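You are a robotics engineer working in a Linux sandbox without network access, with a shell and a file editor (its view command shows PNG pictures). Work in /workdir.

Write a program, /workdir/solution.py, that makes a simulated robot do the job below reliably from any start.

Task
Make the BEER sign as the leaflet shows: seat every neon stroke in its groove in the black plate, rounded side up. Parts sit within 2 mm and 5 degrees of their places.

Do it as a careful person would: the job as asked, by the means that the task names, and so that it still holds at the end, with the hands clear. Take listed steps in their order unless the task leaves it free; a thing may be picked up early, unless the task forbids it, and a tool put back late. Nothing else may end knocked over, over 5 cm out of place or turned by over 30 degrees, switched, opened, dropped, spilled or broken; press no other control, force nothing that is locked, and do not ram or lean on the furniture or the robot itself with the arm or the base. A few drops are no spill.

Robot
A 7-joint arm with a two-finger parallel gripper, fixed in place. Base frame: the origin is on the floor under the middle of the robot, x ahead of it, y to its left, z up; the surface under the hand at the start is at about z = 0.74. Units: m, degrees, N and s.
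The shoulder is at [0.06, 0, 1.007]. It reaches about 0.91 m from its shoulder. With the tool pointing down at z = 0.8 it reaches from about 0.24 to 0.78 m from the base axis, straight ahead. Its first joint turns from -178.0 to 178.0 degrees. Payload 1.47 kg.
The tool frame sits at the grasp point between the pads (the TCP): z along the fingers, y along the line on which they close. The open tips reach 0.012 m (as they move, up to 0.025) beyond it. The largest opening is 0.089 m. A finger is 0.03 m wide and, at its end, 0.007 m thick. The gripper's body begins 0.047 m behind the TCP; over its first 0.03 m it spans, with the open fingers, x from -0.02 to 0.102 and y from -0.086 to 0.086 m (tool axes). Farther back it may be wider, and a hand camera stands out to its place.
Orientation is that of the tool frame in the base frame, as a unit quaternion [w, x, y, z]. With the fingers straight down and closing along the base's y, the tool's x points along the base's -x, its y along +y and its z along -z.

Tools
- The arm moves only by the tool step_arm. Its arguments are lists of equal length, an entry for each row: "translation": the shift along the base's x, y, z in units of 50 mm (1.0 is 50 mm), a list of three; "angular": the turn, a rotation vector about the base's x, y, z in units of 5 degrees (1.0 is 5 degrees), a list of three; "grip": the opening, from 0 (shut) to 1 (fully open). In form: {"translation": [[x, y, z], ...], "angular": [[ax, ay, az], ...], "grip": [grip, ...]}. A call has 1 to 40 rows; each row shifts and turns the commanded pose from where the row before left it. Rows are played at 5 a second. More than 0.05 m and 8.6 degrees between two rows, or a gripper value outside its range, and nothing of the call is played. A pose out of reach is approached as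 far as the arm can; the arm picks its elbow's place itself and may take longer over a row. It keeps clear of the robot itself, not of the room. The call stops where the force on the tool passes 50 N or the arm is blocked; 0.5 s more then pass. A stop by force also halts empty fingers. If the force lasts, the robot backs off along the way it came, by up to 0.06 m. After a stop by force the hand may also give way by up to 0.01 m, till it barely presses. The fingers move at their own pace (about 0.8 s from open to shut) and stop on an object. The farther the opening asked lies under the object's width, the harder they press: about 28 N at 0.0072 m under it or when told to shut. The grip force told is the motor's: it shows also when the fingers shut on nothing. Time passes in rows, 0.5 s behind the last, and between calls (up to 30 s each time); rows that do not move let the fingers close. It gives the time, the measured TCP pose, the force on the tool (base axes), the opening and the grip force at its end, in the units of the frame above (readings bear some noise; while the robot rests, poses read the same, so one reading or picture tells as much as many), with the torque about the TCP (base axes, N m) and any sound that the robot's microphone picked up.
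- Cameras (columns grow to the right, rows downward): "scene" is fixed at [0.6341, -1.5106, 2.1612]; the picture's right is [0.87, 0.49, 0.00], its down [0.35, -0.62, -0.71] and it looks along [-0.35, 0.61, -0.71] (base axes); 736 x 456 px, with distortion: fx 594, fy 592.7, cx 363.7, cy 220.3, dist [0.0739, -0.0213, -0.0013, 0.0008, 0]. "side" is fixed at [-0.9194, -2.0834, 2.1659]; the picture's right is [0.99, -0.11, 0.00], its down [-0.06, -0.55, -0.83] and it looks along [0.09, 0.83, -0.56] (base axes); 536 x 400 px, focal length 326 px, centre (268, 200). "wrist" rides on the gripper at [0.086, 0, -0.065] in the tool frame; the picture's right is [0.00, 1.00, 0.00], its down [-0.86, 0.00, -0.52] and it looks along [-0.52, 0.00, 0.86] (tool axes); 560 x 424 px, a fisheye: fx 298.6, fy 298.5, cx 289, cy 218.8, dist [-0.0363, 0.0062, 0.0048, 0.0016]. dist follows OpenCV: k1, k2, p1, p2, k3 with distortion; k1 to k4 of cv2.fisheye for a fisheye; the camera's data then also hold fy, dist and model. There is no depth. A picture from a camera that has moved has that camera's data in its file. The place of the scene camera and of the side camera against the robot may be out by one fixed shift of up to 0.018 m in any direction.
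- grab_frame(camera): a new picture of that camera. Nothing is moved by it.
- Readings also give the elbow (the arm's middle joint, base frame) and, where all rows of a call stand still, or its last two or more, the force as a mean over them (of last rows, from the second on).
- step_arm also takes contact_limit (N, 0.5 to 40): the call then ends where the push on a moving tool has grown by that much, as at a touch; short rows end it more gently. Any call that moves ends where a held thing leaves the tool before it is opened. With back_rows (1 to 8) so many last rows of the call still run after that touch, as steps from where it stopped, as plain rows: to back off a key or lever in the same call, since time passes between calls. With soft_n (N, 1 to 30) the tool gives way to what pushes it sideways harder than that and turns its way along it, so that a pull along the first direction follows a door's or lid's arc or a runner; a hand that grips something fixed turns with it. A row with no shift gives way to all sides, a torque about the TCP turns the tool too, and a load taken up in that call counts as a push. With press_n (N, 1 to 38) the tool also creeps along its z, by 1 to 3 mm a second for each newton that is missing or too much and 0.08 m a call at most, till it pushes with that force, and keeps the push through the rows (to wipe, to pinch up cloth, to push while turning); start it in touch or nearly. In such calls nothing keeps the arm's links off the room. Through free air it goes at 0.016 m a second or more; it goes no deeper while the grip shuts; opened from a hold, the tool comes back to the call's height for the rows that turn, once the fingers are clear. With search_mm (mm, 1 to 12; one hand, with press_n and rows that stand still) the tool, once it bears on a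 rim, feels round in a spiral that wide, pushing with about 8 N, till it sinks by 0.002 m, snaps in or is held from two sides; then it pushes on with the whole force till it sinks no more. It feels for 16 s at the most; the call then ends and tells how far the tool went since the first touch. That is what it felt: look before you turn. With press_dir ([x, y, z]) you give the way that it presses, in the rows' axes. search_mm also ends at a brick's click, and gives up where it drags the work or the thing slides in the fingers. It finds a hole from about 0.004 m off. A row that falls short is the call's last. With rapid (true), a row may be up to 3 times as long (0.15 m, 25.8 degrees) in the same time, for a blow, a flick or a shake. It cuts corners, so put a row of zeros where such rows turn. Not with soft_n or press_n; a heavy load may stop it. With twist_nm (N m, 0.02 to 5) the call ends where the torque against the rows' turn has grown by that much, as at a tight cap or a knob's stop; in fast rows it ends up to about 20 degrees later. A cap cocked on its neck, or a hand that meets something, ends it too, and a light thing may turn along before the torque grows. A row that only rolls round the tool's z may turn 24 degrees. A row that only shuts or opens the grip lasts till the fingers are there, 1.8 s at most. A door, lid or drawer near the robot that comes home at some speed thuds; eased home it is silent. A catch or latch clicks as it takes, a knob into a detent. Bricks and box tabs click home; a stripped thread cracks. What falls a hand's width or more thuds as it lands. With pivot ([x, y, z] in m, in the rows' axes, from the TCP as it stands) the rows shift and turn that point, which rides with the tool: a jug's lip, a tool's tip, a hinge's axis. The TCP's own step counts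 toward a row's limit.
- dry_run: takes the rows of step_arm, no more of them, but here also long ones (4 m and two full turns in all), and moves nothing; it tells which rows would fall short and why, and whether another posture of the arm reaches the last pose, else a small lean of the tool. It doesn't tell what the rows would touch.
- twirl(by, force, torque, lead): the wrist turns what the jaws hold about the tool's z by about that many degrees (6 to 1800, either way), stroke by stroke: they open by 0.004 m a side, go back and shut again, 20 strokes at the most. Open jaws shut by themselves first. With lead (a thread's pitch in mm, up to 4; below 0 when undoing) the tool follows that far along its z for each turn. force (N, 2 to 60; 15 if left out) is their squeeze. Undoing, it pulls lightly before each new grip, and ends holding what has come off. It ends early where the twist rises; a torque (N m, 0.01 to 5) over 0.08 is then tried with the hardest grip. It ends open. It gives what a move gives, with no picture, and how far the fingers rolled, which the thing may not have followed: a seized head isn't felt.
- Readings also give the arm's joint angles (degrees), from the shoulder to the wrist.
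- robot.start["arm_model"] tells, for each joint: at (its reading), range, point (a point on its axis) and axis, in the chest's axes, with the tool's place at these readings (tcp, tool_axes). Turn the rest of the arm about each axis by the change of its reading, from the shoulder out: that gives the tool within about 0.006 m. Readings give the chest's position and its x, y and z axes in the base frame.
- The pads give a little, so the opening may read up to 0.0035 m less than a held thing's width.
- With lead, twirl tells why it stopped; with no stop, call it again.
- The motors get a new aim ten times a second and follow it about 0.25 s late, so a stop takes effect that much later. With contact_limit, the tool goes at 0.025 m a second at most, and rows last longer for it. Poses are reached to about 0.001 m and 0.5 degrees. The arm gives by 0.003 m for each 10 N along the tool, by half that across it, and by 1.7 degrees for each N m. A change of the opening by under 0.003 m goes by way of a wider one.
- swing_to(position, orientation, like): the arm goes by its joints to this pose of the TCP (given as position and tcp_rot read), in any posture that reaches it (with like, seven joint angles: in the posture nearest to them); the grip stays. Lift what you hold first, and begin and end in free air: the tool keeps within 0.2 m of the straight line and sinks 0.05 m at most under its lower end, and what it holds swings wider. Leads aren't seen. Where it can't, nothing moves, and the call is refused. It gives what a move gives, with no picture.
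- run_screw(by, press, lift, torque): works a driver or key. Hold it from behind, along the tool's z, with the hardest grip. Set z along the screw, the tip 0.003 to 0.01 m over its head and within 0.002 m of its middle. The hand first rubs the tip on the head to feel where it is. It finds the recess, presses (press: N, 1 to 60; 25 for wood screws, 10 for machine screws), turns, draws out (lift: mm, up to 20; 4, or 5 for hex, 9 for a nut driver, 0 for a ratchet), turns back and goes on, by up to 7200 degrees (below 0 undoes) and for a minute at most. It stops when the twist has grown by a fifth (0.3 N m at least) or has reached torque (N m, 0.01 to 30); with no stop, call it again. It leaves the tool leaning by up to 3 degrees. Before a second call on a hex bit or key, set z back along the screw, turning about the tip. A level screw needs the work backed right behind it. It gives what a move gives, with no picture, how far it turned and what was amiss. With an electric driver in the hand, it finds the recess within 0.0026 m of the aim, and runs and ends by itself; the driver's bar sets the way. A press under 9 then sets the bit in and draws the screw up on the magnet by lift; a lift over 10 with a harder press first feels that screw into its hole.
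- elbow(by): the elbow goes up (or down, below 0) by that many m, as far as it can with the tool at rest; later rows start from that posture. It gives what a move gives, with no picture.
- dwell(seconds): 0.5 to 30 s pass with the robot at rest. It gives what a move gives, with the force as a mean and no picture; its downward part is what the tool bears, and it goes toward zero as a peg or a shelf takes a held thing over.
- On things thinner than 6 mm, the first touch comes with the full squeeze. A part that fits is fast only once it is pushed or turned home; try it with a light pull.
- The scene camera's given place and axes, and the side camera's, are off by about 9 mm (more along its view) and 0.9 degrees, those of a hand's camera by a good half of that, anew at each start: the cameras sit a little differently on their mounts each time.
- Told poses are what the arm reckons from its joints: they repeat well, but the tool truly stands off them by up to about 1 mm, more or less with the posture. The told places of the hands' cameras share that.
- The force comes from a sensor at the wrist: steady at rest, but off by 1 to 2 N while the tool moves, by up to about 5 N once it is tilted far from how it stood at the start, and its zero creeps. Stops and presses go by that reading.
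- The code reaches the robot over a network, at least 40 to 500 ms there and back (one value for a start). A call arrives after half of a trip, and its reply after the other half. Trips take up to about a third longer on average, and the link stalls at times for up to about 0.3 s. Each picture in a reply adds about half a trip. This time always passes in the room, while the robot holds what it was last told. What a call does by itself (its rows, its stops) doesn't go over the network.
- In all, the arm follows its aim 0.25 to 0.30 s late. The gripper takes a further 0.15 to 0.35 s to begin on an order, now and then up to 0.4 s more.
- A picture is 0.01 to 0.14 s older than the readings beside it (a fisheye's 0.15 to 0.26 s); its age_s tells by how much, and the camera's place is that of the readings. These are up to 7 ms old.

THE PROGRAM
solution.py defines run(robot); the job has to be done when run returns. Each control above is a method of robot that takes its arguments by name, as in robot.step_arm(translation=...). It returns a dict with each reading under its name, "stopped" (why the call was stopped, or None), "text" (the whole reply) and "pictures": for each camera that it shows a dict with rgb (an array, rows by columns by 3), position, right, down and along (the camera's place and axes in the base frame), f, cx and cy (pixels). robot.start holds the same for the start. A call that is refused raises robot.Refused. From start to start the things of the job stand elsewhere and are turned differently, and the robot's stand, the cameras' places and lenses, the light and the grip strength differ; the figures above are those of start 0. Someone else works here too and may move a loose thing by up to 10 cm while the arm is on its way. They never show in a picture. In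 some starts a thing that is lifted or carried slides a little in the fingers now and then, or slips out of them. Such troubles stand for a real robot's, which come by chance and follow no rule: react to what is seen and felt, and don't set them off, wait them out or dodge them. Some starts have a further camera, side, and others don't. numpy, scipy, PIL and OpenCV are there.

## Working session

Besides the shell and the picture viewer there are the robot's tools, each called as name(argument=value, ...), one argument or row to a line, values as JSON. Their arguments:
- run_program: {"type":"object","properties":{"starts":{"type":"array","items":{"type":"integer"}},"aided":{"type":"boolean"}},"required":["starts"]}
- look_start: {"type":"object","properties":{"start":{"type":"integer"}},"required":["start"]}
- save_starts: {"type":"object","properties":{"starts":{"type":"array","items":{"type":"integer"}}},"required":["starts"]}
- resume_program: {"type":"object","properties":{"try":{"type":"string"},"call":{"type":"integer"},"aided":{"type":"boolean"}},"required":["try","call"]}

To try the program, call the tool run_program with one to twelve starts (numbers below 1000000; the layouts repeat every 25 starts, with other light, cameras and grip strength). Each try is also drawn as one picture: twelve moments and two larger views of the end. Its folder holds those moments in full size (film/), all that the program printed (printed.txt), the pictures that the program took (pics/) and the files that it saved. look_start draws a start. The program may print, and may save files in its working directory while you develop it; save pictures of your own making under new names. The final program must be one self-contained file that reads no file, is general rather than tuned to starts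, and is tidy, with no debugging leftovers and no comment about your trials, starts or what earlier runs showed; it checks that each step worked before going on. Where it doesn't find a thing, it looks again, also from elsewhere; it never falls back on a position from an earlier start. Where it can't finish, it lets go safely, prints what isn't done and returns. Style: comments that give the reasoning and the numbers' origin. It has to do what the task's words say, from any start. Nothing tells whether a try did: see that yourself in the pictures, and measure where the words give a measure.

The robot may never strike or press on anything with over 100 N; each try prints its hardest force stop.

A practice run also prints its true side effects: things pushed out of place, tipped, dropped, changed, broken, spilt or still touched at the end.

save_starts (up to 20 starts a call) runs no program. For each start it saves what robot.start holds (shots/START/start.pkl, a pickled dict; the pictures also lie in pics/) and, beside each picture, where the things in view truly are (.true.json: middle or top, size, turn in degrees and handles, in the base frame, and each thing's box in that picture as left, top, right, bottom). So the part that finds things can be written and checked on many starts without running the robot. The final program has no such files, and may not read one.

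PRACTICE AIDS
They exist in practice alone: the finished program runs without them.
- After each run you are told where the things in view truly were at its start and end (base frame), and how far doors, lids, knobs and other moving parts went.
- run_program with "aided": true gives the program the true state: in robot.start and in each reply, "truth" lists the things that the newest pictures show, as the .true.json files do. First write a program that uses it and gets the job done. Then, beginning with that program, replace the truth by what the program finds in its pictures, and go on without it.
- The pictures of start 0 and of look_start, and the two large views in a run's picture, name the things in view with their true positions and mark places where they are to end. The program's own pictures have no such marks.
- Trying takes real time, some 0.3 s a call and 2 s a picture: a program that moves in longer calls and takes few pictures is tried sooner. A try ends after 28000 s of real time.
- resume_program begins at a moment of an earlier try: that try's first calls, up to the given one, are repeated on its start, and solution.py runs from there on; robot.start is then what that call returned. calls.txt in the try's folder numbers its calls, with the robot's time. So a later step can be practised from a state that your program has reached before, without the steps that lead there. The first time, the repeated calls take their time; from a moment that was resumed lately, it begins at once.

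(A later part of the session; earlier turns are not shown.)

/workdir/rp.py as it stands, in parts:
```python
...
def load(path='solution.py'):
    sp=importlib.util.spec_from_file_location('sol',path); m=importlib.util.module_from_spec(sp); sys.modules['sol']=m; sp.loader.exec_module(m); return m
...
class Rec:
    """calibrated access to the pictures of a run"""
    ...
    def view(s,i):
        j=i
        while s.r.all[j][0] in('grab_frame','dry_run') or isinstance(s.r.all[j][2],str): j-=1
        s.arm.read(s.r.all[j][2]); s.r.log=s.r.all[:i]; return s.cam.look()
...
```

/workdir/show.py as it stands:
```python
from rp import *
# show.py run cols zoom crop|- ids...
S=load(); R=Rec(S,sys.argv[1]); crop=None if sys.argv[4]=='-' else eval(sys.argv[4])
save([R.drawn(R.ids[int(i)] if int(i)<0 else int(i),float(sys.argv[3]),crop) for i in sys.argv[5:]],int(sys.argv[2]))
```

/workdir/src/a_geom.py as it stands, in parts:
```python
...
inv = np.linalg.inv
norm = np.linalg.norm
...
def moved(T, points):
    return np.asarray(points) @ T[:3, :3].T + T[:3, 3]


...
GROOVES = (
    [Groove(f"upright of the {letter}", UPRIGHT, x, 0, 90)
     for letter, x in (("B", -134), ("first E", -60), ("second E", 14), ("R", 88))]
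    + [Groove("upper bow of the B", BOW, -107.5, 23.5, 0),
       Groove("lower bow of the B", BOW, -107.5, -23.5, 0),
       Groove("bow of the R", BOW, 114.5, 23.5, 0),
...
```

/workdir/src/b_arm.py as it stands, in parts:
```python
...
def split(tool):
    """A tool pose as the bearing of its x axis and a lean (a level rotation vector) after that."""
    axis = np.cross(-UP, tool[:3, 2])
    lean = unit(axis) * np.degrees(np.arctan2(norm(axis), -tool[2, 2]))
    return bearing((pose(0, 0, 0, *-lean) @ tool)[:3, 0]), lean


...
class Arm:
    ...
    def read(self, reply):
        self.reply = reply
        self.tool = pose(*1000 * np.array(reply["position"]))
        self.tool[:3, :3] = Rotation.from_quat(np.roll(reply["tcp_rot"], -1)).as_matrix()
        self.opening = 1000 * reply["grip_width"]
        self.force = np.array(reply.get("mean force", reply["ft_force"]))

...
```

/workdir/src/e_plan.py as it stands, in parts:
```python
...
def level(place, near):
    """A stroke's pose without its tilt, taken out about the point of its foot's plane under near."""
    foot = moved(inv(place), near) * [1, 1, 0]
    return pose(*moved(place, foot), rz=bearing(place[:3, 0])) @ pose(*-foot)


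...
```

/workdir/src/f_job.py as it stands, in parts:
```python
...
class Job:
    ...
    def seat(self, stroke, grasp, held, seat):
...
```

```bash
cd /workdir && cat > t10.py <<'EOF'
from rp import *
import re
S=load(); globals().update({k:v for k,v in vars(S).items() if not k.startswith('__')})
res={}
for d in sys.argv[1:]:
    R=Rec(S,d); txt=open(f'runs/{d}/printed.txt').read()
    for m in re.finditer(r'\[(\d+)\]  (push|home)',txt):
        j=int(m[1]); i,_,P=[n for n in R.notes if n[1]=='plate' and n[0]<j][-1]; nm,F=[n[2] for n in R.notes if n[1]=='fit' and n[0]==i][0]
        v=R.view(i); held=inv(v.tool)@level(F,v.tool[:3,3]); R.arm.read(R.r.all[j][2]); T=inv(P)@R.arm.tool; now=T@held
        g=min((g for g in GROOVES if g.shape.name==nm),key=lambda g:norm(g.seat[:2,3]-now[:2,3]))
        e=moved(inv(g.seat),now[:3,3]); side=int(np.sign(T[:3,0]@g.seat[:3,0]))
        k='in' if e[2]<1.7 else 'blocked'
        if m[2]=='home':
            if k!='in': continue
            k='home'
        res.setdefault((nm,side),{}).setdefault(k,[]).append(round(float(e[0]),1))
for k,v in sorted(res.items()):
    print(k)
    for a,b in sorted(v.items()): print('    ',a,sorted(b))
EOF
python3 t10.py 009_start0 009_start4 009_start6 009_start7; python3 show.py 009_start0 3 5 235,170,345,270 331 391 297
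```

```text
('arc', -1)
     blocked [-0.5, -0.2, -0.1, -0.1, 0.2, 0.3]
     home [-1.0, -0.5, -0.3, -0.1, -0.1, 0.8]
     in [-0.1]
('arc', 1)
     home [-0.5]
     in [-1.1]
('bar', -1)
     blocked [-0.9, -0.9, -0.8, -0.8, -0.7, -0.7, -0.4, -0.4, -0.4, -0.3, -0.2, -0.2, -0.2, -0.1, 0.2, 0.3]
     home [-1.3, -0.6, -0.4, -0.4, -0.3, -0.2, 0.2]
     in [-1.2, -0.6, -0.1, 0.1, 0.5]
('bar', 1)
     blocked [-1.7, -1.7, -1.6, -1.4, -0.9, -0.2, -0.1, 0.1, 0.3, 0.3, 0.4, 0.4, 0.8, 1.0]
     home [-0.7, -0.7, -0.6, -0.6, -0.6, 0.1, 0.3, 0.3, 0.4, 0.5, 0.8, 1.5]
     in [-0.7, -0.7, -0.6, -0.6, 0.1, 0.3, 0.4]
('bow', -1)
     blocked [-0.0, 0.7]
     home [0.3, 0.6, 1.0, 1.1]
     in [0.9, 1.1]
('bow', 1)
     blocked [-1.5, -0.4, -0.3, -0.3, -0.2, -0.0, 0.1, 0.1, 0.2, 0.2, 0.3, 0.4, 0.8]
     home [-2.0, -1.3, -1.1, -0.7, -0.6, 0.9]
     in [-0.1]
('leg', -1)
     blocked [0.5, 1.3]
     home [-0.4, -0.1, 0.1, 0.1]
     in [-0.5, 0.1, 0.2]
('line', -1)
     blocked [-1.0, -0.7, -0.7, -0.5, -0.4]
     home [-0.4]
('line', 1)
     blocked [-0.9, 0.2, 0.9, 1.0]
     home [-0.3, -0.3, 0.1, 0.5, 1.2]
     in [-0.5]
('upright', 1)
     home [-0.4, -0.1, 0.0, -0.0, 0.1, 0.3, 0.4, 0.4, 0.4, 0.5, 0.5, 0.6, 0.6, 0.7, 1.2, 1.3]
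     in [-0.7, -0.4, -0.2, -0.1, -0.1, -0.1, 0.0, 0.1, 0.2, 0.3, 0.3, 0.3, 0.4, 0.7, 1.2, 1.2]
```

View /workdir/v/a.png

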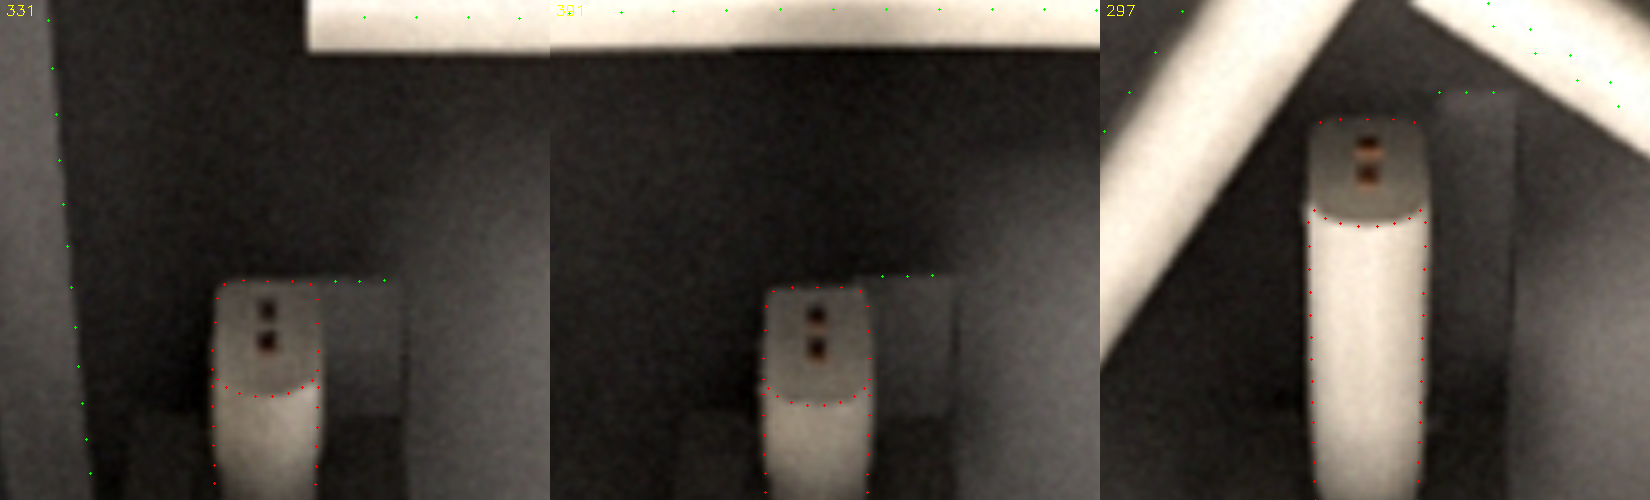

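```bash
cd /workdir && python3 - <<'EOF'
s=open('t10.py').read()
s=s.replace("res.setdefault((nm,side),{}).setdefault(k,[]).append(round(float(e[0]),1))","res.setdefault((d[4:],g.name,side),[]).append('%s(%.1f,%.1f)'%({'in':'I','home':'H','blocked':'x'}[k],e[0],e[1])) if nm in('bar','leg','bow') else 0")
s=s[:s.index("for k,v in sorted(res")]+"for k,v in res.items(): print(*k,*v)\n"
open('t10.py','w').write(s)
EOF
python3 t10.py 009_start0 009_start4 009_start6 009_start7 | sed 's/ of the//; s/start//'
```

```text
0 upper bow B 1 x(0.2,0.2) x(0.3,0.2) x(0.1,-0.4) x(0.1,-0.8)
0 lower bow B 1 x(-0.4,-0.2) I(-0.1,-0.3) H(-0.7,-0.3)
0 bow R 1 x(-1.5,-0.0) H(-0.6,0.2)
0 leg R -1 x(1.3,1.0) x(0.5,0.1) H(-0.1,0.0)
0 top bar first E 1 x(-0.9,0.1) x(-1.4,-0.1) x(-1.6,0.5) x(-1.7,0.1)
0 middle bar first E 1 x(-1.7,0.5) H(-0.6,0.1)
0 bottom bar first E 1 I(-0.7,-0.2) H(-0.7,0.3)
0 top bar second E 1 I(-0.7,-0.3) H(-0.6,0.5)
0 middle bar second E 1 I(-0.6,0.1) H(-0.7,0.2)
0 bottom bar second E 1 I(-0.6,-0.2) H(-0.6,0.0)
4 upper bow B -1 I(1.1,1.4) H(1.0,1.4)
4 lower bow B 1 x(0.4,0.3) H(-1.1,1.1)
4 bow R -1 I(0.9,1.5) H(0.6,1.6)
4 leg R -1 I(0.1,0.5) H(0.1,0.6)
4 top bar first E -1 I(0.1,1.0) H(-0.3,1.2)
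4 middle bar first E -1 x(-0.7,0.5) x(-0.8,1.0) x(-0.7,0.7) x(-0.3,0.3)
4 bottom bar first E -1 I(-0.6,-0.4) H(-0.6,-0.1)
4 top bar second E 1 x(0.1,2.2) H(0.1,2.1)
4 middle bar second E 1 I(0.1,1.9) H(0.3,1.9)
4 bottom bar second E 1 I(0.3,1.4) H(0.3,1.4)
6 upper bow B 1 x(-0.2,0.3) x(-0.0,0.3) x(0.2,0.5) x(0.8,0.1) H(0.9,0.3)
6 lower bow B -1 x(0.7,-0.1) H(0.3,-1.0)
6 leg R -1 I(0.2,-0.1) H(0.1,0.1)
6 top bar first E -1 x(-0.1,0.8) x(0.2,1.2) x(0.3,0.6) x(-0.4,0.5)
6 middle bar first E -1 x(-0.2,-0.0) H(-0.2,-0.8)
6 bottom bar first E -1 x(-0.2,0.6) x(-0.4,0.5) x(-0.2,1.1) x(-0.4,1.6)
6 top bar second E 1 x(0.4,-0.7) x(0.4,-0.7) H(1.5,-0.0)
6 middle bar second E 1 x(0.3,-0.4) x(0.3,0.4) x(-0.1,-0.2) x(-0.2,-0.1)
7 upper bow B 1 x(-0.3,0.9) H(-2.0,1.9)
7 lower bow B 1 x(-0.3,0.3) H(-1.3,1.3)
7 bow R -1 x(-0.0,0.0) H(1.1,1.7)
7 leg R -1 I(-0.5,0.8) H(-0.4,0.8)
7 top bar first E -1 I(0.5,1.4) H(0.2,1.7)
7 middle bar first E -1 x(-0.8,-0.1) x(-0.9,0.9) I(-1.2,-0.2) H(-1.3,-0.1) x(-0.9,-0.4) H(-0.4,0.8)
7 bottom bar first E -1 I(-0.1,-0.6) H(-0.4,-0.6)
7 top bar second E 1 x(1.0,1.6) H(0.8,2.0)
7 middle bar second E 1 x(0.8,1.0) H(0.4,1.3)
7 bottom bar second E 1 I(0.4,1.2) H(0.5,1.2)
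```

```bash
cd /workdir && cat > t11.py <<'EOF'
from rp import *
S=load(); globals().update({k:v for k,v in vars(S).items() if not k.startswith('__')})
for d in ('009_start0','009_start7'):
    R=Rec(S,d)
    for i in R.ids[:9]+R.ids[18:70:5]:
        v=R.view(i); T=R.arm.tool; print(i,(inv(T)@v.told)[:3,3],round(R.arm.opening),round(split(T)[0]),T[:3,3].round(),R.arm.force.round())
EOF
python3 t11.py
```

```text
4 [ 86.71  -2.   -64.57] 0 -17 [ 411. -106.  956.] [ 1. -0.  0.]
6 [ 86.47  -1.82 -64.68] 0 -16 [ 406. -100.  827.] [ 0. -0. -0.]
8 [ 85.06  -0.03 -65.34] 0 -106 [474. -66. 876.] [-0. -0.  0.]
10 [ 84.61   0.3  -64.8 ] 0 -126 [487. -78. 817.] [0. 0. 0.]
12 [ 87.72   0.09 -63.75] 0 74 [ 445. -164.  878.] [0. 0. 0.]
14 [ 87.87   0.67 -64.85] 0 94 [ 462. -162.  818.] [ 0. -0. -0.]
16 [ 87.77  -0.58 -65.04] 0 44 [ 467. -108.  902.] [0. 0. 1.]
24 [ 86.74  -1.93 -64.64] 0 -12 [ 575. -106.  975.] [0. 0. 0.]
26 [ 86.85  -1.96 -64.61] 0 -12 [ 545. -104.  975.] [-0. -0.  0.]
46 [ 87.3   -1.23 -64.7 ] 17 11 [329. 125. 816.] [-0.  0.  0.]
83 [ 87.2   -1.61 -64.72] 8 0 [462. -50. 783.] [-2. -0.  6.]
134 [ 87.02  -1.72 -64.12] 8 0 [ 461. -208.  800.] [ 0. -0.  0.]
175 [ 84.8   -0.64 -64.5 ] 43 -90 [489.  -9. 780.] [-7.  5. 12.]
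235 [ 84.74  -0.93 -64.33] 10 -83 [412. -11. 782.] [-2. -0.  6.]
287 [ 87.13  -1.83 -64.48] 17 1 [ 660. -393.  816.] [-0. -0. -0.]
327 [ 84.51  -0.35 -64.82] 8 -90 [500. -82. 800.] [ 0. -0. -0.]
381 [ 85.83  -1.81 -64.82] 17 -44 [ 385. -420.  816.] [-0. -1.  0.]
414 [ 84.61  -0.49 -64.72] 8 -90 [411. -82. 782.] [-1.  1.  7.]
456 [ 84.88  -0.36 -64.46] 8 -90 [ 461. -156.  800.] [ 0. -0. -0.]
494 [ 87.11  -1.75 -64.7 ] 17 0 [554.  77. 816.] [ 1. -0.  0.]
4 [ 84.78  -0.15 -65.27] 0 48 [371. 342. 957.] [1. 0. 0.]
6 [ 84.4   -0.13 -64.95] 0 48 [373. 339. 827.] [ 0. -0. -0.]
8 [ 86.07   1.81 -64.7 ] 0 -43 [372. 414. 877.] [ 0.  0. -0.]
10 [ 86.81   1.78 -64.71] 0 -63 [389. 421. 817.] [ 0.  0. -0.]
12 [ 86.34  -1.86 -64.57] 0 137 [446. 347. 878.] [ 1. -0. -0.]
14 [ 87.53  -1.58 -64.87] 0 157 [452. 363. 818.] [ 1.  0. -0.]
16 [ 85.71  -1.92 -64.29] 0 107 [407. 390. 902.] [ 0. -0.  0.]
24 [ 84.6   -0.13 -65.12] 0 46 [492. 459. 975.] [ 0.  0. -0.]
26 [ 84.4   -0.17 -65.11] 0 47 [471. 438. 975.] [ 0. -0. -0.]
46 [ 84.63  -0.03 -64.18] 17 41 [294. 671. 816.] [ 0.  0. -0.]
84 [ 84.53  -0.26 -64.48] 8 45 [362. 431. 783.] [-0. -1.  4.]
133 [ 84.5   -0.4  -64.41] 8 45 [471. 318. 800.] [ 0. -0. -0.]
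177 [ 86.46   1.87 -64.7 ] 10 -52 [369. 488. 783.] [-1. -2.  6.]
234 [ 84.79  -0.25 -65.87] 17 45 [343. 730. 805.] [ 0.  0. -0.]
278 [ 84.72  -0.99 -64.57] 8 79 [476. 279. 801.] [ 0.  0. -0.]
319 [ 85.46   1.65 -64.57] 17 -21 [739. 236. 817.] [ 0.  0. -0.]
369 [ 86.53  -2.28 -64.65] 8 135 [396. 409. 780.] [-1. -2.  7.]
416 [ 86.43   1.59 -64.5 ] 8 -46 [465. 382. 799.] [-0.  0. -1.]
456 [ 85.45   1.35 -64.2 ] 17 -37 [786. 119. 815.] [0. 0. 0.]
495 [ 86.35  -1.41 -64.66] 8 135 [422. 464. 801.] [ 0.  0. -1.]
```

```bash
cd /workdir && ls && wc -l src/*.py && cat src/a_geom.py src/b_arm.py
```

```text
base.py
cal.py
cal0.pkl
lg
mk.sh
pics
rp.py
runs
shots
show.py
solution.py
src
start0
t1.py
t10.py
t11.py
t2.py
t3.py
t4.py
t5.py
t6.py
t7.py
t8.py
t9.py
v
  180 src/a_geom.py
  124 src/b_arm.py
  293 src/c_view.py
  154 src/d_find.py
   33 src/dev.py
  224 src/e_plan.py
  250 src/f_job.py
   24 src/x1.py
 1282 total
from functools import lru_cache

import cv2
import numpy as np
from scipy.spatial import cKDTree
from scipy.spatial.transform import Rotation

inv = np.linalg.inv
norm = np.linalg.norm


# ---------------------------------------------------------------------------
# Poses
# ---------------------------------------------------------------------------

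def pose(x=0.0, y=0.0, z=0.0, rx=0.0, ry=0.0, rz=0.0):
    """A 4 x 4 pose from a shift and a rotation vector."""
    T = np.eye(4)
    T[:3, :3] = cv2.Rodrigues(np.radians([rx, ry, rz]))[0]
    T[:3, 3] = x, y, z
    return T


def moved(T, points):
    return np.asarray(points) @ T[:3, :3].T + T[:3, 3]


def raised(T, by):
    return pose(z=by) @ T


def rotvec(T):
    return Rotation.from_matrix(T[:3, :3]).as_rotvec(degrees=True)


def bearing(v):
    return np.degrees(np.arctan2(v[1], v[0]))


def heading(angle):
    return np.array([np.cos(np.radians(angle)), np.sin(np.radians(angle)), 0.0])


def wrap(angle):
    return (angle + 180.0) % 360.0 - 180.0


def unit(v):
    return v / np.maximum(norm(v, axis=-1, keepdims=True), 1e-9)


UP = np.array([0.0, 0.0, 1.0])
FINGERS_DOWN = pose(rx=180)
HALF_TURN = pose(rz=180)


# ---------------------------------------------------------------------------
# The kit: sizes as measured on the strokes and the plate
# ---------------------------------------------------------------------------

WIDTH, HEIGHT = 8.0, 16.0       # cross-section of the neon strip
PLATE_TOP = 12.0                # over the table: 2 of mat and 10 of plate
GROOVE_DEPTH = 5.0
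WALL_SEEN = 4.5                 # the dark band that a groove's wall shows

# Cross-section (sideways, up): a foot with a 1 mm lead-in, flat flanks, a round top.
PROFILE = np.array([(3.0, 0.0), (4.0, 1.0), (4.0, 4.5), (4.0, 8.0)]
                   + [(4 * np.cos(a), 12 + 4 * np.sin(a)) for a in np.linspace(0, np.pi, 11)]
                   + [(-4.0, 8.0), (-4.0, 4.5), (-4.0, 1.0), (-3.0, 0.0), (-1.0, 0.0), (1.0, 0.0)])


class Shape:
    """One kind of stroke: PROFILE swept along a centre line in the plane z = 0."""

    def __init__(self, name, colour, length, curve=None):
        self.name, self.colour, self.length = name, colour, length
        self.straight = curve is None
        self.curve = curve or (lambda s: np.c_[s, 0 * s, 0 * s])
        self.line = self.stations(0.5)[0]
        self.middle = self.line.mean(0)
        self.tree = cKDTree(self.line[:, :2])

    def stations(self, step):
        """Points of the centre line from end to end, their tangents and left normals."""
        s = np.linspace(-0.5, 0.5, int(self.length / step) + 2) * self.length
        along = unit(self.curve(s + 0.01) - self.curve(s - 0.01))
        return self.curve(s), along, np.cross(UP, along)

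    def skin(self, step):
        """Surface points, one ring of PROFILE for each station."""
        centre, _, left = self.stations(step)
        return centre[:, None] + left[:, None] * PROFILE[:, :1] + UP * PROFILE[:, 1:]

    def contains(self, points):
        side, index = self.tree.query(points[..., :2], distance_upper_bound=WIDTH)
        z = points[..., 2]
        return ((np.hypot(side, np.maximum(z - 12, 0)) < 3.7) & (z > 0.5)
                & (index > 0) & (index < len(self.line) - 1))


BOW_RADIUS, BOW_LEG, ARC_RADIUS = 17.5, 19.0, 128.0


def bow_curve(s):
    """A U about the centre of its bend, open towards -x."""
    a = np.clip(s / BOW_RADIUS, -np.pi / 2, np.pi / 2)
    return np.c_[BOW_RADIUS * np.cos(a) - abs(s - a * BOW_RADIUS), BOW_RADIUS * np.sin(a), 0 * s]


def arc_curve(s):
    """An arc through the origin that bulges towards +y."""
    return ARC_RADIUS * np.c_[np.sin(s / ARC_RADIUS), np.cos(s / ARC_RADIUS) - 1, 0 * s]


UPRIGHT = Shape("upright", "white", 90.0)
BOW = Shape("bow", "white", np.pi * BOW_RADIUS + 2 * BOW_LEG, bow_curve)
LEG = Shape("leg", "white", 50.0)
BAR = Shape("bar", "white", 38.5)
LINE = Shape("line", "blue", 280.0)
ARC = Shape("arc", "orange", 219.0, arc_curve)
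SHAPES = (UPRIGHT, BOW, LEG, BAR, LINE, ARC)


class Groove:
    """Where a stroke belongs. Plate frame: on its top face, x along the word, y up the letters."""

    def __init__(self, name, shape, x, y, turn):
        self.name, self.shape = name, shape
        self.seat = pose(x, y, -GROOVE_DEPTH, rz=turn)


# In the order of the leaflet's steps 2 to 6.
GROOVES = (
    [Groove(f"upright of the {letter}", UPRIGHT, x, 0, 90)
     for letter, x in (("B", -134), ("first E", -60), ("second E", 14), ("R", 88))]
    + [Groove("upper bow of the B", BOW, -107.5, 23.5, 0),
       Groove("lower bow of the B", BOW, -107.5, -23.5, 0),
       Groove("bow of the R", BOW, 114.5, 23.5, 0),
       Groove("leg of the R", LEG, 119, -25, -56)]
    + [Groove(f"{row} bar of the {letter}", BAR, x, y, 0)
       for letter, x in (("first E", -33.25), ("second E", 40.75))
       for row, y in (("top", 41), ("middle", 0), ("bottom", -41))]
    + [Groove("upper blue line", LINE, 0, 69, 0), Groove("lower blue line", LINE, 0, -69, 0),
       Groove("upper orange arc", ARC, 0, ARC_RADIUS, 0),
       Groove("lower orange arc", ARC, 0, -ARC_RADIUS, 180)])


def plate_distance(points):
    """How far points lie outside the plate: a 320 x 170 board across a disc of radius 143."""
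    x, y = abs(points[..., 0]), abs(points[..., 1])
    return np.minimum(np.maximum(x - 160, y - 85), np.hypot(x, y) - 143)


def plate_rims():
    """Points on the plate's outline and on the grooves' rims, and the way each wall faces."""
    points, faces = [], []
    for side in (-1, 1):
        rim = [((160, y, 0), (1, 0, 0)) for y in range(-65, 66, 5)]
        rim += [((k * x, 85, 0), (0, 1, 0)) for x in range(122, 143, 5) for k in (-1, 1)]
        rim += [(143 * heading(a), heading(a)) for a in np.linspace(40, 140, 40)]
        points.append(side * np.array([r[0] for r in rim]))
        faces.append(side * np.array([r[1] for r in rim]))
    outline = sum(map(len, points))
    for groove in GROOVES:
        centre, along, left = groove.shape.stations(4.0)
        inner, across = slice(1, -1), np.array([[-2.0], [0.0], [2.0]])
        # A groove leaves 0.3 beside its stroke and 0.6 at each end.
        rim = [centre[inner] + 4.3 * left[inner], centre[inner] - 4.3 * left[inner],
               centre[0] - 0.6 * along[0] + across * left[0],
               centre[-1] + 0.6 * along[-1] + across * left[-1]]
        face = [-left[inner], left[inner], [along[0]] * 3, [-along[-1]] * 3]
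        points.append(moved(raised(groove.seat, GROOVE_DEPTH), np.vstack(rim)))
        faces.append(np.vstack(face) @ groove.seat[:3, :3].T)
    points = np.vstack(points)
    return points, np.vstack(faces), np.arange(len(points)) < outline


RIMS, RIM_FACES, RIM_IS_OUTLINE = plate_rims()


# ---------------------------------------------------------------------------
# The arm
# ---------------------------------------------------------------------------

SHOULDER = np.array([60.0, 0.0, 1007.0])
FULL_OPENING = 88.7
NOMINAL_CAMERA = np.array([86.0, 0.0, -65.0])


def tip_depth(opening):
    """How far the tips reach beyond the TCP: they ride on 55 mm links, 12 open and 25 at most."""
    return np.sqrt(55.0 ** 2 - (opening / 2 - 8.9) ** 2) - 30.1


def split(tool):
    """A tool pose as the bearing of its x axis and a lean (a level rotation vector) after that."""
    axis = np.cross(-UP, tool[:3, 2])
    lean = unit(axis) * np.degrees(np.arctan2(norm(axis), -tool[2, 2]))
    return bearing((pose(0, 0, 0, *-lean) @ tool)[:3, 0]), lean


def twist(tool):
    """About what the last joint reads at this pose: 0 with the camera on the far side."""
    return wrap(bearing(tool[:3, 3] - SHOULDER) - split(tool)[0])


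def spare_reach(tool):
    """By how much the pose lies inside the arm's reach.

    From the arm model: the sixth joint is 247 behind the TCP and 76 off the tool's axis,
    and the two long links add up to 649. Folded up, the hand stays 180 from the shoulder.
    """
    wrist = tool[:3, 3] - 247 * tool[:3, 2] - SHOULDER
    along = wrist @ tool[:3, 2]
    across = np.sqrt(max(wrist @ wrist - along ** 2, 0.0))
    return min(649 - np.hypot(along, across - 76), norm(wrist[:2]) - 170)


class Arm:
    """Moves the tool to poses in the base frame and keeps the last readings."""

    def __init__(self, robot):
        self.robot = robot
        self.read(robot.start)
        self.aim = self.tool.copy()     # the commanded pose, from which rows count
        self.grip = self.opening

    def read(self, reply):
        self.reply = reply
        self.tool = pose(*1000 * np.array(reply["position"]))
        self.tool[:3, :3] = Rotation.from_quat(np.roll(reply["tcp_rot"], -1)).as_matrix()
        self.opening = 1000 * reply["grip_width"]
        self.force = np.array(reply.get("mean force", reply["ft_force"]))

    def path(self, goal, step=40.0, start=None):
        """Poses on the straight way to goal, turning so that the last joint stays in range."""
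        if start is None:
            start, joint = self.aim, self.reply["joint angles"][6]
            twist0 = joint + wrap(twist(start) - joint)
        else:
            twist0 = twist(start)
        (_, lean0), (_, lean1) = split(start), split(goal)
        p0, p1 = start[:3, 3] - SHOULDER, goal[:3, 3] - SHOULDER
        yaw0, yaw1 = bearing(p0) - twist0, bearing(p1) - twist(goal)
        turn = np.hypot(yaw1 - yaw0, norm(lean1 - lean0))
        count = int(max(norm(p1 - p0) / step, turn / 6.5)) + 1
        nearest = min(norm(p0[:2]), norm(p1[:2]), 260.0)    # bend round the robot's own base
        poses = []
        for f in np.arange(1, count + 1) / count:
            p = p0 + f * (p1 - p0)
            p[:2] *= max(1.0, nearest / norm(p[:2]))
            poses.append(pose(*(SHOULDER + p), *(lean0 + f * (lean1 - lean0)))
                         @ pose(rz=yaw0 + f * (yaw1 - yaw0)) @ FINGERS_DOWN)
        return poses

    def play(self, poses, **options):
        """Send poses as rows. False if the arm stopped or fell short on the way."""
        rows = []
        for before, after in zip([self.aim] + poses, poses):
            shift, turn = after[:3, 3] - before[:3, 3], rotvec(after @ inv(before))
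            parts = int(max(norm(shift) / 48, norm(turn) / 8.3)) + 1    # the limits of one row
            rows += [((shift / parts / 50).tolist(), (turn / parts / 5).tolist())] * parts
        for first in range(0, len(rows), 40):
            shifts, turns = zip(*rows[first:first + 40])
            grip = [float(np.clip(self.grip / FULL_OPENING, 0, 1))] * len(shifts)
            self.read(self.robot.step_arm(translation=list(shifts), angular=list(turns),
                                          grip=grip, **options))
            if self.reply["stopped"] or "out of reach" in self.reply["text"]:
                self.aim = self.tool.copy()
                return False
        self.aim = poses[-1].copy()
        return True

    def move(self, *goals, grip=None, step=40.0, rest=0, **options):
        """Through free air to each goal in turn, then rest for so many rows."""
        if grip is not None:
            self.grip = grip
        poses = self.path(goals[0], step)
        for goal in goals[1:]:
            poses += self.path(goal, step, poses[-1])
        arrived = self.play(poses + poses[-1:] * rest, **options)
        # Half of a miss is taken for a lasting offset, the rest for the joints' friction.
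        miss = np.r_[self.tool[:3, 3] - self.aim[:3, 3], rotvec(self.tool @ inv(self.aim))] / 2
        self.aim[:3, :3] = pose(*miss)[:3, :3] @ self.aim[:3, :3]
        self.aim[:3, 3] += miss[:3]
        return arrived

        self.grip = opening
        self.play([self.aim])

    def unwind(self, goal):
        """To a pose high in free air, ending with the elbow straight above the arm."""
        way = bearing(goal[:3, 3] - SHOULDER)
        try:
            self.read(self.robot.swing_to(
                position=(goal[:3, 3] / 1000).tolist(),
                orientation=np.roll(Rotation.from_matrix(goal[:3, :3]).as_quat(), 1).tolist(),
                like=[float(way), 0, 0, 120, 0, 60, float(twist(goal))]))
            self.aim = self.tool.copy()
        except self.robot.Refused:
            self.move(goal)
```

```bash
cd /workdir && cat src/c_view.py
```

```text
# ---------------------------------------------------------------------------
# Seeing: the wrist camera, and fitting known outlines to its pictures
# ---------------------------------------------------------------------------

class Camera:
    """The wrist camera, with the corrections to its told place and lens."""

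    def __init__(self, arm):
        self.arm = arm
        self.mount = np.eye(4)      # the true camera in the frame of the told one
        self.lens = np.zeros(4)     # added to f, cx, cy and 100 k1
        self.tools = []             # the tool in the told camera's frame, picture by picture

    def look(self):
        view = View(self, self.arm.robot.grab_frame(camera="wrist")["pictures"]["wrist"])
        # The told camera is rigid on the tool and has a digit more than the tool's reading.
        self.tools.append(inv(view.told) @ self.arm.tool)
        tool = np.median(self.tools, axis=0)
        tool[:3, :3] = Rotation.from_matrix(np.mean(self.tools, axis=0)[:3, :3]).as_matrix()
        view.tool = view.told @ tool
        return view


def box(xs, ys, zs):
    return np.array([(x, y, z) for x in xs for y in ys for z in zs], float)


class View:
    """One picture of the wrist camera."""

    def __init__(self, camera, picture):
        self.camera, self.picture = camera, picture
        self.tool, self.opening = camera.arm.tool, camera.arm.opening
        self.told = pose(*1000 * np.array(picture["position"]))
        axes = np.array([picture["right"], picture["down"], picture["along"]]).T
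        self.told[:3, :3] = Rotation.from_matrix(axes).as_matrix()
        self.rgb = cv2.GaussianBlur(np.asarray(picture["rgb"], np.float32), (0, 0), 0.6)
        self.clear = self.unobstructed()

    @property
    def eye(self):
        return self.told @ self.camera.mount

    def pixels(self, local, lens=None):
        """Points in the camera's frame as pixels, by OpenCV's fisheye model."""
        p = self.picture
        df, dx, dy, dk = self.camera.lens if lens is None else lens
        radius = np.hypot(local[..., 0], local[..., 1]) + 1e-9
        angle = np.arctan2(radius, local[..., 2])
        k, a2 = p["dist"], angle ** 2
        scale = angle * (1 + a2 * (k[0] + dk / 100 + a2 * (k[1] + a2 * (k[2] + a2 * k[3])))) / radius
        return np.stack([p["cx"] + dx + (p["f"] + df) * scale * local[..., 0],
                         p["cy"] + dy + (p["fy"] + df) * scale * local[..., 1]], -1)

    def project(self, points):
        return self.pixels(moved(inv(self.eye), points))

    def paint(self, mask, solids, value):
        """Fill the outline of each convex set of points."""
        for corners in np.rint(self.project(solids).clip(-3000, 3000)).astype(np.int32):
            cv2.fillConvexPoly(mask, cv2.convexHull(corners), value)

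    def unobstructed(self):
        """The pixels inside the lens's circle that the hand does not cover."""
        rows, columns = self.rgb.shape[:2]
        mask = np.zeros((rows, columns), np.uint8)
        cv2.circle(mask, (int(self.picture["cx"]), int(self.picture["cy"])), 298, 1, -1)
        cv2.rectangle(mask, (0, 0), (columns - 1, rows - 1), 0, 2)
        half, tip = self.opening / 2, tip_depth(self.opening)
        solids = [box((-38, 40), (-60, 60), (-62, -58))]
        for s in (-1, 1):
            # A finger: its tip, the thicker part from 19 above that, and the links.
            solids += [box((-16, 16), (s * (half - 0.5), s * (half + 9)), (tip, tip - 45)),
                       box((-16, 16), (s * half, s * (half + 14)), (tip - 18, tip - 45)),
                       np.r_[box((-18, 18), (s * half, s * (half + 22)), (tip - 39,)),
                             box((-18, 18), (s * 3, s * (half + 45)), (-60,))],
                       box((-12, 12), (s * 20, s * (half / 2 + 68)), (-32, -62))]
        self.paint(mask, moved(self.tool, np.array(solids)), 0)
        return mask

    def without(self, strokes):
        """The clear pixels, less those that these strokes cover."""
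        mask = self.clear.copy()
        for stroke in strokes:
            rings = moved(stroke.pose, stroke.shape.skin(8.0))
            self.paint(mask, np.concatenate([rings[:-1], rings[1:]], 1), 0)
        return cv2.erode(mask, np.ones((5, 5), np.uint8))


def sample(image, pixels, how=cv2.INTER_LINEAR):
    pixels = pixels.astype(np.float32)
    return cv2.remap(image, pixels[..., 0], pixels[..., 1], how)


def grid(frame, half_x, half_y, cell):
    """Points that cover a rectangle in the frame's x-y plane, rows along y."""
    x, y = np.meshgrid(np.arange(-half_x, half_x + 1e-6, cell), np.arange(-half_y, half_y + 1e-6, cell))
    return moved(frame, np.stack([x, y, 0 * x], -1))


def outline_edges(eye):
    """The plate's outline where no side wall shows: there the mat begins right behind it.

    Edges are (points, tangents, a direction across, sign of the signal's step that way).
    """
    use = RIM_IS_OUTLINE & (((eye - RIMS) * RIM_FACES).sum(1) < 0)
    return RIMS[use], np.cross(RIM_FACES[use], UP), RIM_FACES[use], np.ones(use.sum())


def plate_edges(eye):
    """The rims and the feet of the walls. Walls are darker than the top and the grooves' floors."""
    sight = eye - RIMS
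    facing = (sight * RIM_FACES).sum(1)
    tangents = np.cross(RIM_FACES, UP)
    # A wall's width in pixels; the two edges of a thinner one than 3 run together.
    band = 300 * WALL_SEEN * facing / norm(sight, axis=1) / norm(np.cross(sight, tangents), axis=1)
    rim = (band < -1) | ((band > 3) & ~RIM_IS_OUTLINE)
    foot = (band > 3) & (facing < 1.2 * eye[2]) & ~RIM_IS_OUTLINE
    return (np.r_[RIMS[rim], RIMS[foot] - WALL_SEEN * UP], np.r_[tangents[rim], tangents[foot]],
            np.r_[RIM_FACES[rim], RIM_FACES[foot]], np.r_[-1.0 * (band[rim] > 0), np.ones(foot.sum())])


def stroke_edges(shape):
    """The edge model of a stroke: its two sides as seen from the eye, and its cut ends."""
    centre, along, left = shape.stations(2.0)
    rings = shape.skin(2.0)
    stations = np.arange(1, len(centre) - 1)

    def edges(eye):
        spot = np.c_[((eye - centre) * left).sum(1), np.full(len(centre), eye[2])][stations, None]
        to_rim, to_middle = PROFILE - spot, [0, HEIGHT / 2] - spot
        angle = np.arctan2(to_middle[..., 0] * to_rim[..., 1] - to_middle[..., 1] * to_rim[..., 0],
                           (to_middle * to_rim).sum(2))
        one, other = rings[stations, angle.argmin(1)], rings[stations, angle.argmax(1)]
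        falls = -np.ones(len(stations))
        parts = [(one, along[stations], one - other, falls), (other, along[stations], other - one, falls)]
        for end, outward in ((0, -along[0]), (-1, along[-1])):
            ring, onward = rings[end], np.roll(rings[end], -1, 0)
            points, tangents = (ring + onward) / 2, unit(onward - ring)
            sight = unit(eye - points)
            skin_shows = (sight * np.cross(tangents, along[end])).sum(1) > 0.1
            # A cut face is duller than the skin, but may be lighter or darker than what is behind it.
            use = (skin_shows | (sight @ outward > 0.25)) & (abs((sight * tangents).sum(1)) < 0.85)
            parts.append((points[use], tangents[use], np.tile(outward, (use.sum(), 1)), -1.0 * skin_shows[use]))
        parts = [np.concatenate(column) for column in zip(*parts)]
        if shape.straight:
            return parts
        rays = parts[0][:, None] + unit(eye - parts[0])[:, None] * np.arange(3, 40, 3)[:, None]
        free = ~shape.contains(rays).any(1)
        return [column[free] for column in parts]

    return edges


EDGES = {shape: stroke_edges(shape) for shape in SHAPES}
# The mix of red, green and blue in which things of each colour stand out.
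SIGNALS = {"white": np.ones(3) / 3, "green": np.array([-1.0, 1, 0]),
           "blue": np.array([-1.0, 0, 1]), "orange": np.array([1.0, 0, -1])}


class Matches:
    """For each edge point of a model, the steepest step in the picture within reach pixels of it."""

    def __init__(self, view, place, model, signal, mask, reach, least=4.0):
        local = inv(view.eye) @ place
        points, tangents, across, sign = model(inv(local)[:3, 3])
        at = view.pixels(moved(local, points))
        seen = sample(mask, at[None], cv2.INTER_NEAREST)[0] > 0 if len(at) else np.zeros(0, bool)
        self.view, self.points, self.sign, at = view, points[seen], sign[seen], at[seen]
        along = unit(view.pixels(moved(local, self.points + 0.1 * tangents[seen])) - at)
        self.normal = np.c_[-along[:, 1], along[:, 0]]
        side = view.pixels(moved(local, self.points + 0.1 * across[seen])) - at
        self.normal *= np.where((side * self.normal).sum(1) < 0, -1, 1)[:, None]
        self.found, self.weight = at, np.zeros(len(at))
        if not len(at):
            return
        offsets = np.arange(-reach - 1, reach + 1.01, 0.5)
        line = at[:, None] + self.normal[:, None] * offsets[:, None]
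        rgb = np.mean([sample(view.rgb, line + k * along[:, None], cv2.INTER_CUBIC)
                       for k in (-1.5, -0.5, 0.5, 1.5)], axis=0)
        # In percent of the brightness there, so that shadows matter little.
        profile = 100 * (rgb @ SIGNALS[signal]) / (rgb.mean((1, 2))[:, None] + 25)
        slope, offsets = profile[:, 2:] - profile[:, :-2], offsets[1:-1]
        slope = np.where(sign[seen, None] == 0, abs(slope), slope * sign[seen, None])
        slope *= sample(mask, line[:, 1:-1], cv2.INTER_NEAREST)
        best = slope.argmax(1)
        inside = best.clip(1, len(offsets) - 2)
        before, peak, after = (slope[np.arange(len(at)), inside + k] for k in (-1, 0, 1))
        shift = offsets[inside] + 0.25 * (before - after) / np.minimum(before - 2 * peak + after, -1e-6)
        good = (best == inside) & (peak > least)
        self.found = at + self.normal * np.where(good, shift, 0)[:, None]
        self.weight = np.where(good, np.minimum(peak / (2.5 * least), 1), 0)

    def misses(self, local, lens=None):
        return ((self.view.pixels(moved(local, self.points), lens) - self.found) * self.normal).sum(1)

    def agree(self, place, within=1.0):
        return (self.weight > 0) & (abs(self.misses(inv(self.view.eye) @ place)) < within)


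def adjust(misses, x, spread, scale):
    """A robust Gauss-Newton step on x, which is expected within spread of zero."""
    base = misses(x)
    slopes = np.stack([(misses(x + d) - base) / 1e-3 for d in 1e-3 * np.eye(len(x))], 1)
    prior, step = np.asarray(spread, float) ** -2, np.zeros(len(x))
    for _ in range(5):
        weight = 1 / (1 + ((base + slopes @ step) / scale) ** 2)
        step = -np.linalg.solve(slopes.T @ (slopes * weight[:, None]) + np.diag(prior),
                                slopes.T @ (weight * base) + prior * x)
    return x + step


class Fit:
    """The pose near guess at which a model's edges lie on those of one or more pictures.

    spread tells how far it may be shifted along and turned about the axes of pivot, a frame
    on the model. support is the share of the edge points in view that the pictures bear out.
    """

    def __init__(self, views, masks, guess, model, signal, spread, reaches, least=4.0, pivot=np.eye(4)):
        # A seventh unknown takes up that blur and shading make a thing look fatter or thinner.
        x, spread = np.zeros(7), np.r_[spread, 0.5]

        def place(v):
            return guess @ pivot @ pose(*v[:6]) @ inv(pivot)

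        def misses(m, v):
            return m.misses(inv(m.view.eye) @ place(v)) + v[6] * m.sign

        for reach in reaches:
            found = [Matches(view, place(x), model, signal, mask, reach, least)
                     for view, mask in zip(views, masks)]
            x = adjust(lambda v: np.concatenate([m.weight * misses(m, v) for m in found]),
                       x, spread, 0.3 * reach)
        self.pose, self.change = place(x), x
        self.points = np.concatenate([m.points for m in found])
        self.sign = np.concatenate([m.sign for m in found])
        self.agree = np.concatenate([(m.weight > 0) & (abs(misses(m, x)) < 1.2) for m in found])
        self.support = self.agree.sum() / max(len(self.agree), 15)


def green_pixels(view):
    r, g, b = np.moveaxis(cv2.blur(view.rgb, (3, 3)) + 8, 2, 0)
    return ((g > 1.2 * r) & (g > 0.95 * b)).astype(np.float32)


def spot_plate(view, top):
    """A rough pose of the plate, as the hole that it makes in the green of the mat, or None."""
    cell = 5.0
    points = grid(pose(400, 100, top), 700, 900, cell)
    at = view.project(points)
    green = sample(green_pixels(view) * view.clear, at)
    best = (0.0, None)
    for turn in range(0, 180, 3):
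        distance = plate_distance(grid(pose(rz=-turn), 200, 200, cell))
        pattern = ((distance > 0) & (distance < 20)) - 2.0 * (distance < 0)
        score = cv2.filter2D(green, -1, pattern / (pattern > 0).sum(), borderType=cv2.BORDER_CONSTANT)
        if score.max() > best[0]:
            best = (score.max(), pose(*points.reshape(-1, 3)[score.argmax()], rz=turn))
    return best[1] if best[0] > 0.2 else None


def camera_over(point, height, way, lean):
    """The tool pose that puts the camera over a point; at a lean of 31 it looks straight down."""
    tool = pose(rz=way) @ pose(ry=-lean) @ FINGERS_DOWN
    tool[:3, 3] = point + height * UP - tool[:3, :3] @ NOMINAL_CAMERA
    return tool


def calibrate(camera, views, plate):
    """Fit the camera's mount and lens and the plate's pose to pictures from several sides."""
    # The mount is told to within some 5 mm and half a degree; the plate lies level.
    spread = np.r_[6, 6, 6, 1, 1, 1, 20, 20, 4, 0.1, 0.1, 5, 1, 1, 1, 0.2]

    def refine(x, plate, model, signal, reaches):
        for reach in reaches:
            camera.mount, camera.lens = pose(*x[:6]), x[12:]
            found = [Matches(v, plate @ pose(*x[6:12]), model, signal, v.without([]), reach) for v in views]
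            x = adjust(lambda v: np.concatenate([
                m.weight * m.misses(inv(m.view.told @ pose(*v[:6])) @ plate @ pose(*v[6:12]), v[12:])
                for m in found]), x, spread, 0.3 * reach)
        camera.mount, camera.lens = pose(*x[:6]), x[12:]
        return np.concatenate([m.agree(plate @ pose(*x[6:12])) for m in found]).mean(), x, plate

    _, x, _ = refine(np.zeros(16), plate, outline_edges, "green", (30, 20, 10, 5, 3))
    plate, x[6:12] = plate @ pose(*x[6:12]), 0
    # The outline is the same after half a turn; the letters are not.
    _, x, plate = max((refine(x, p, plate_edges, "white", (3,)) for p in (plate, plate @ HALF_TURN)),
                      key=lambda result: result[0])
    support, x, plate = refine(x, plate, plate_edges, "white", (2.5, 2, 1.5))
    return plate @ pose(*x[6:12]), support
```

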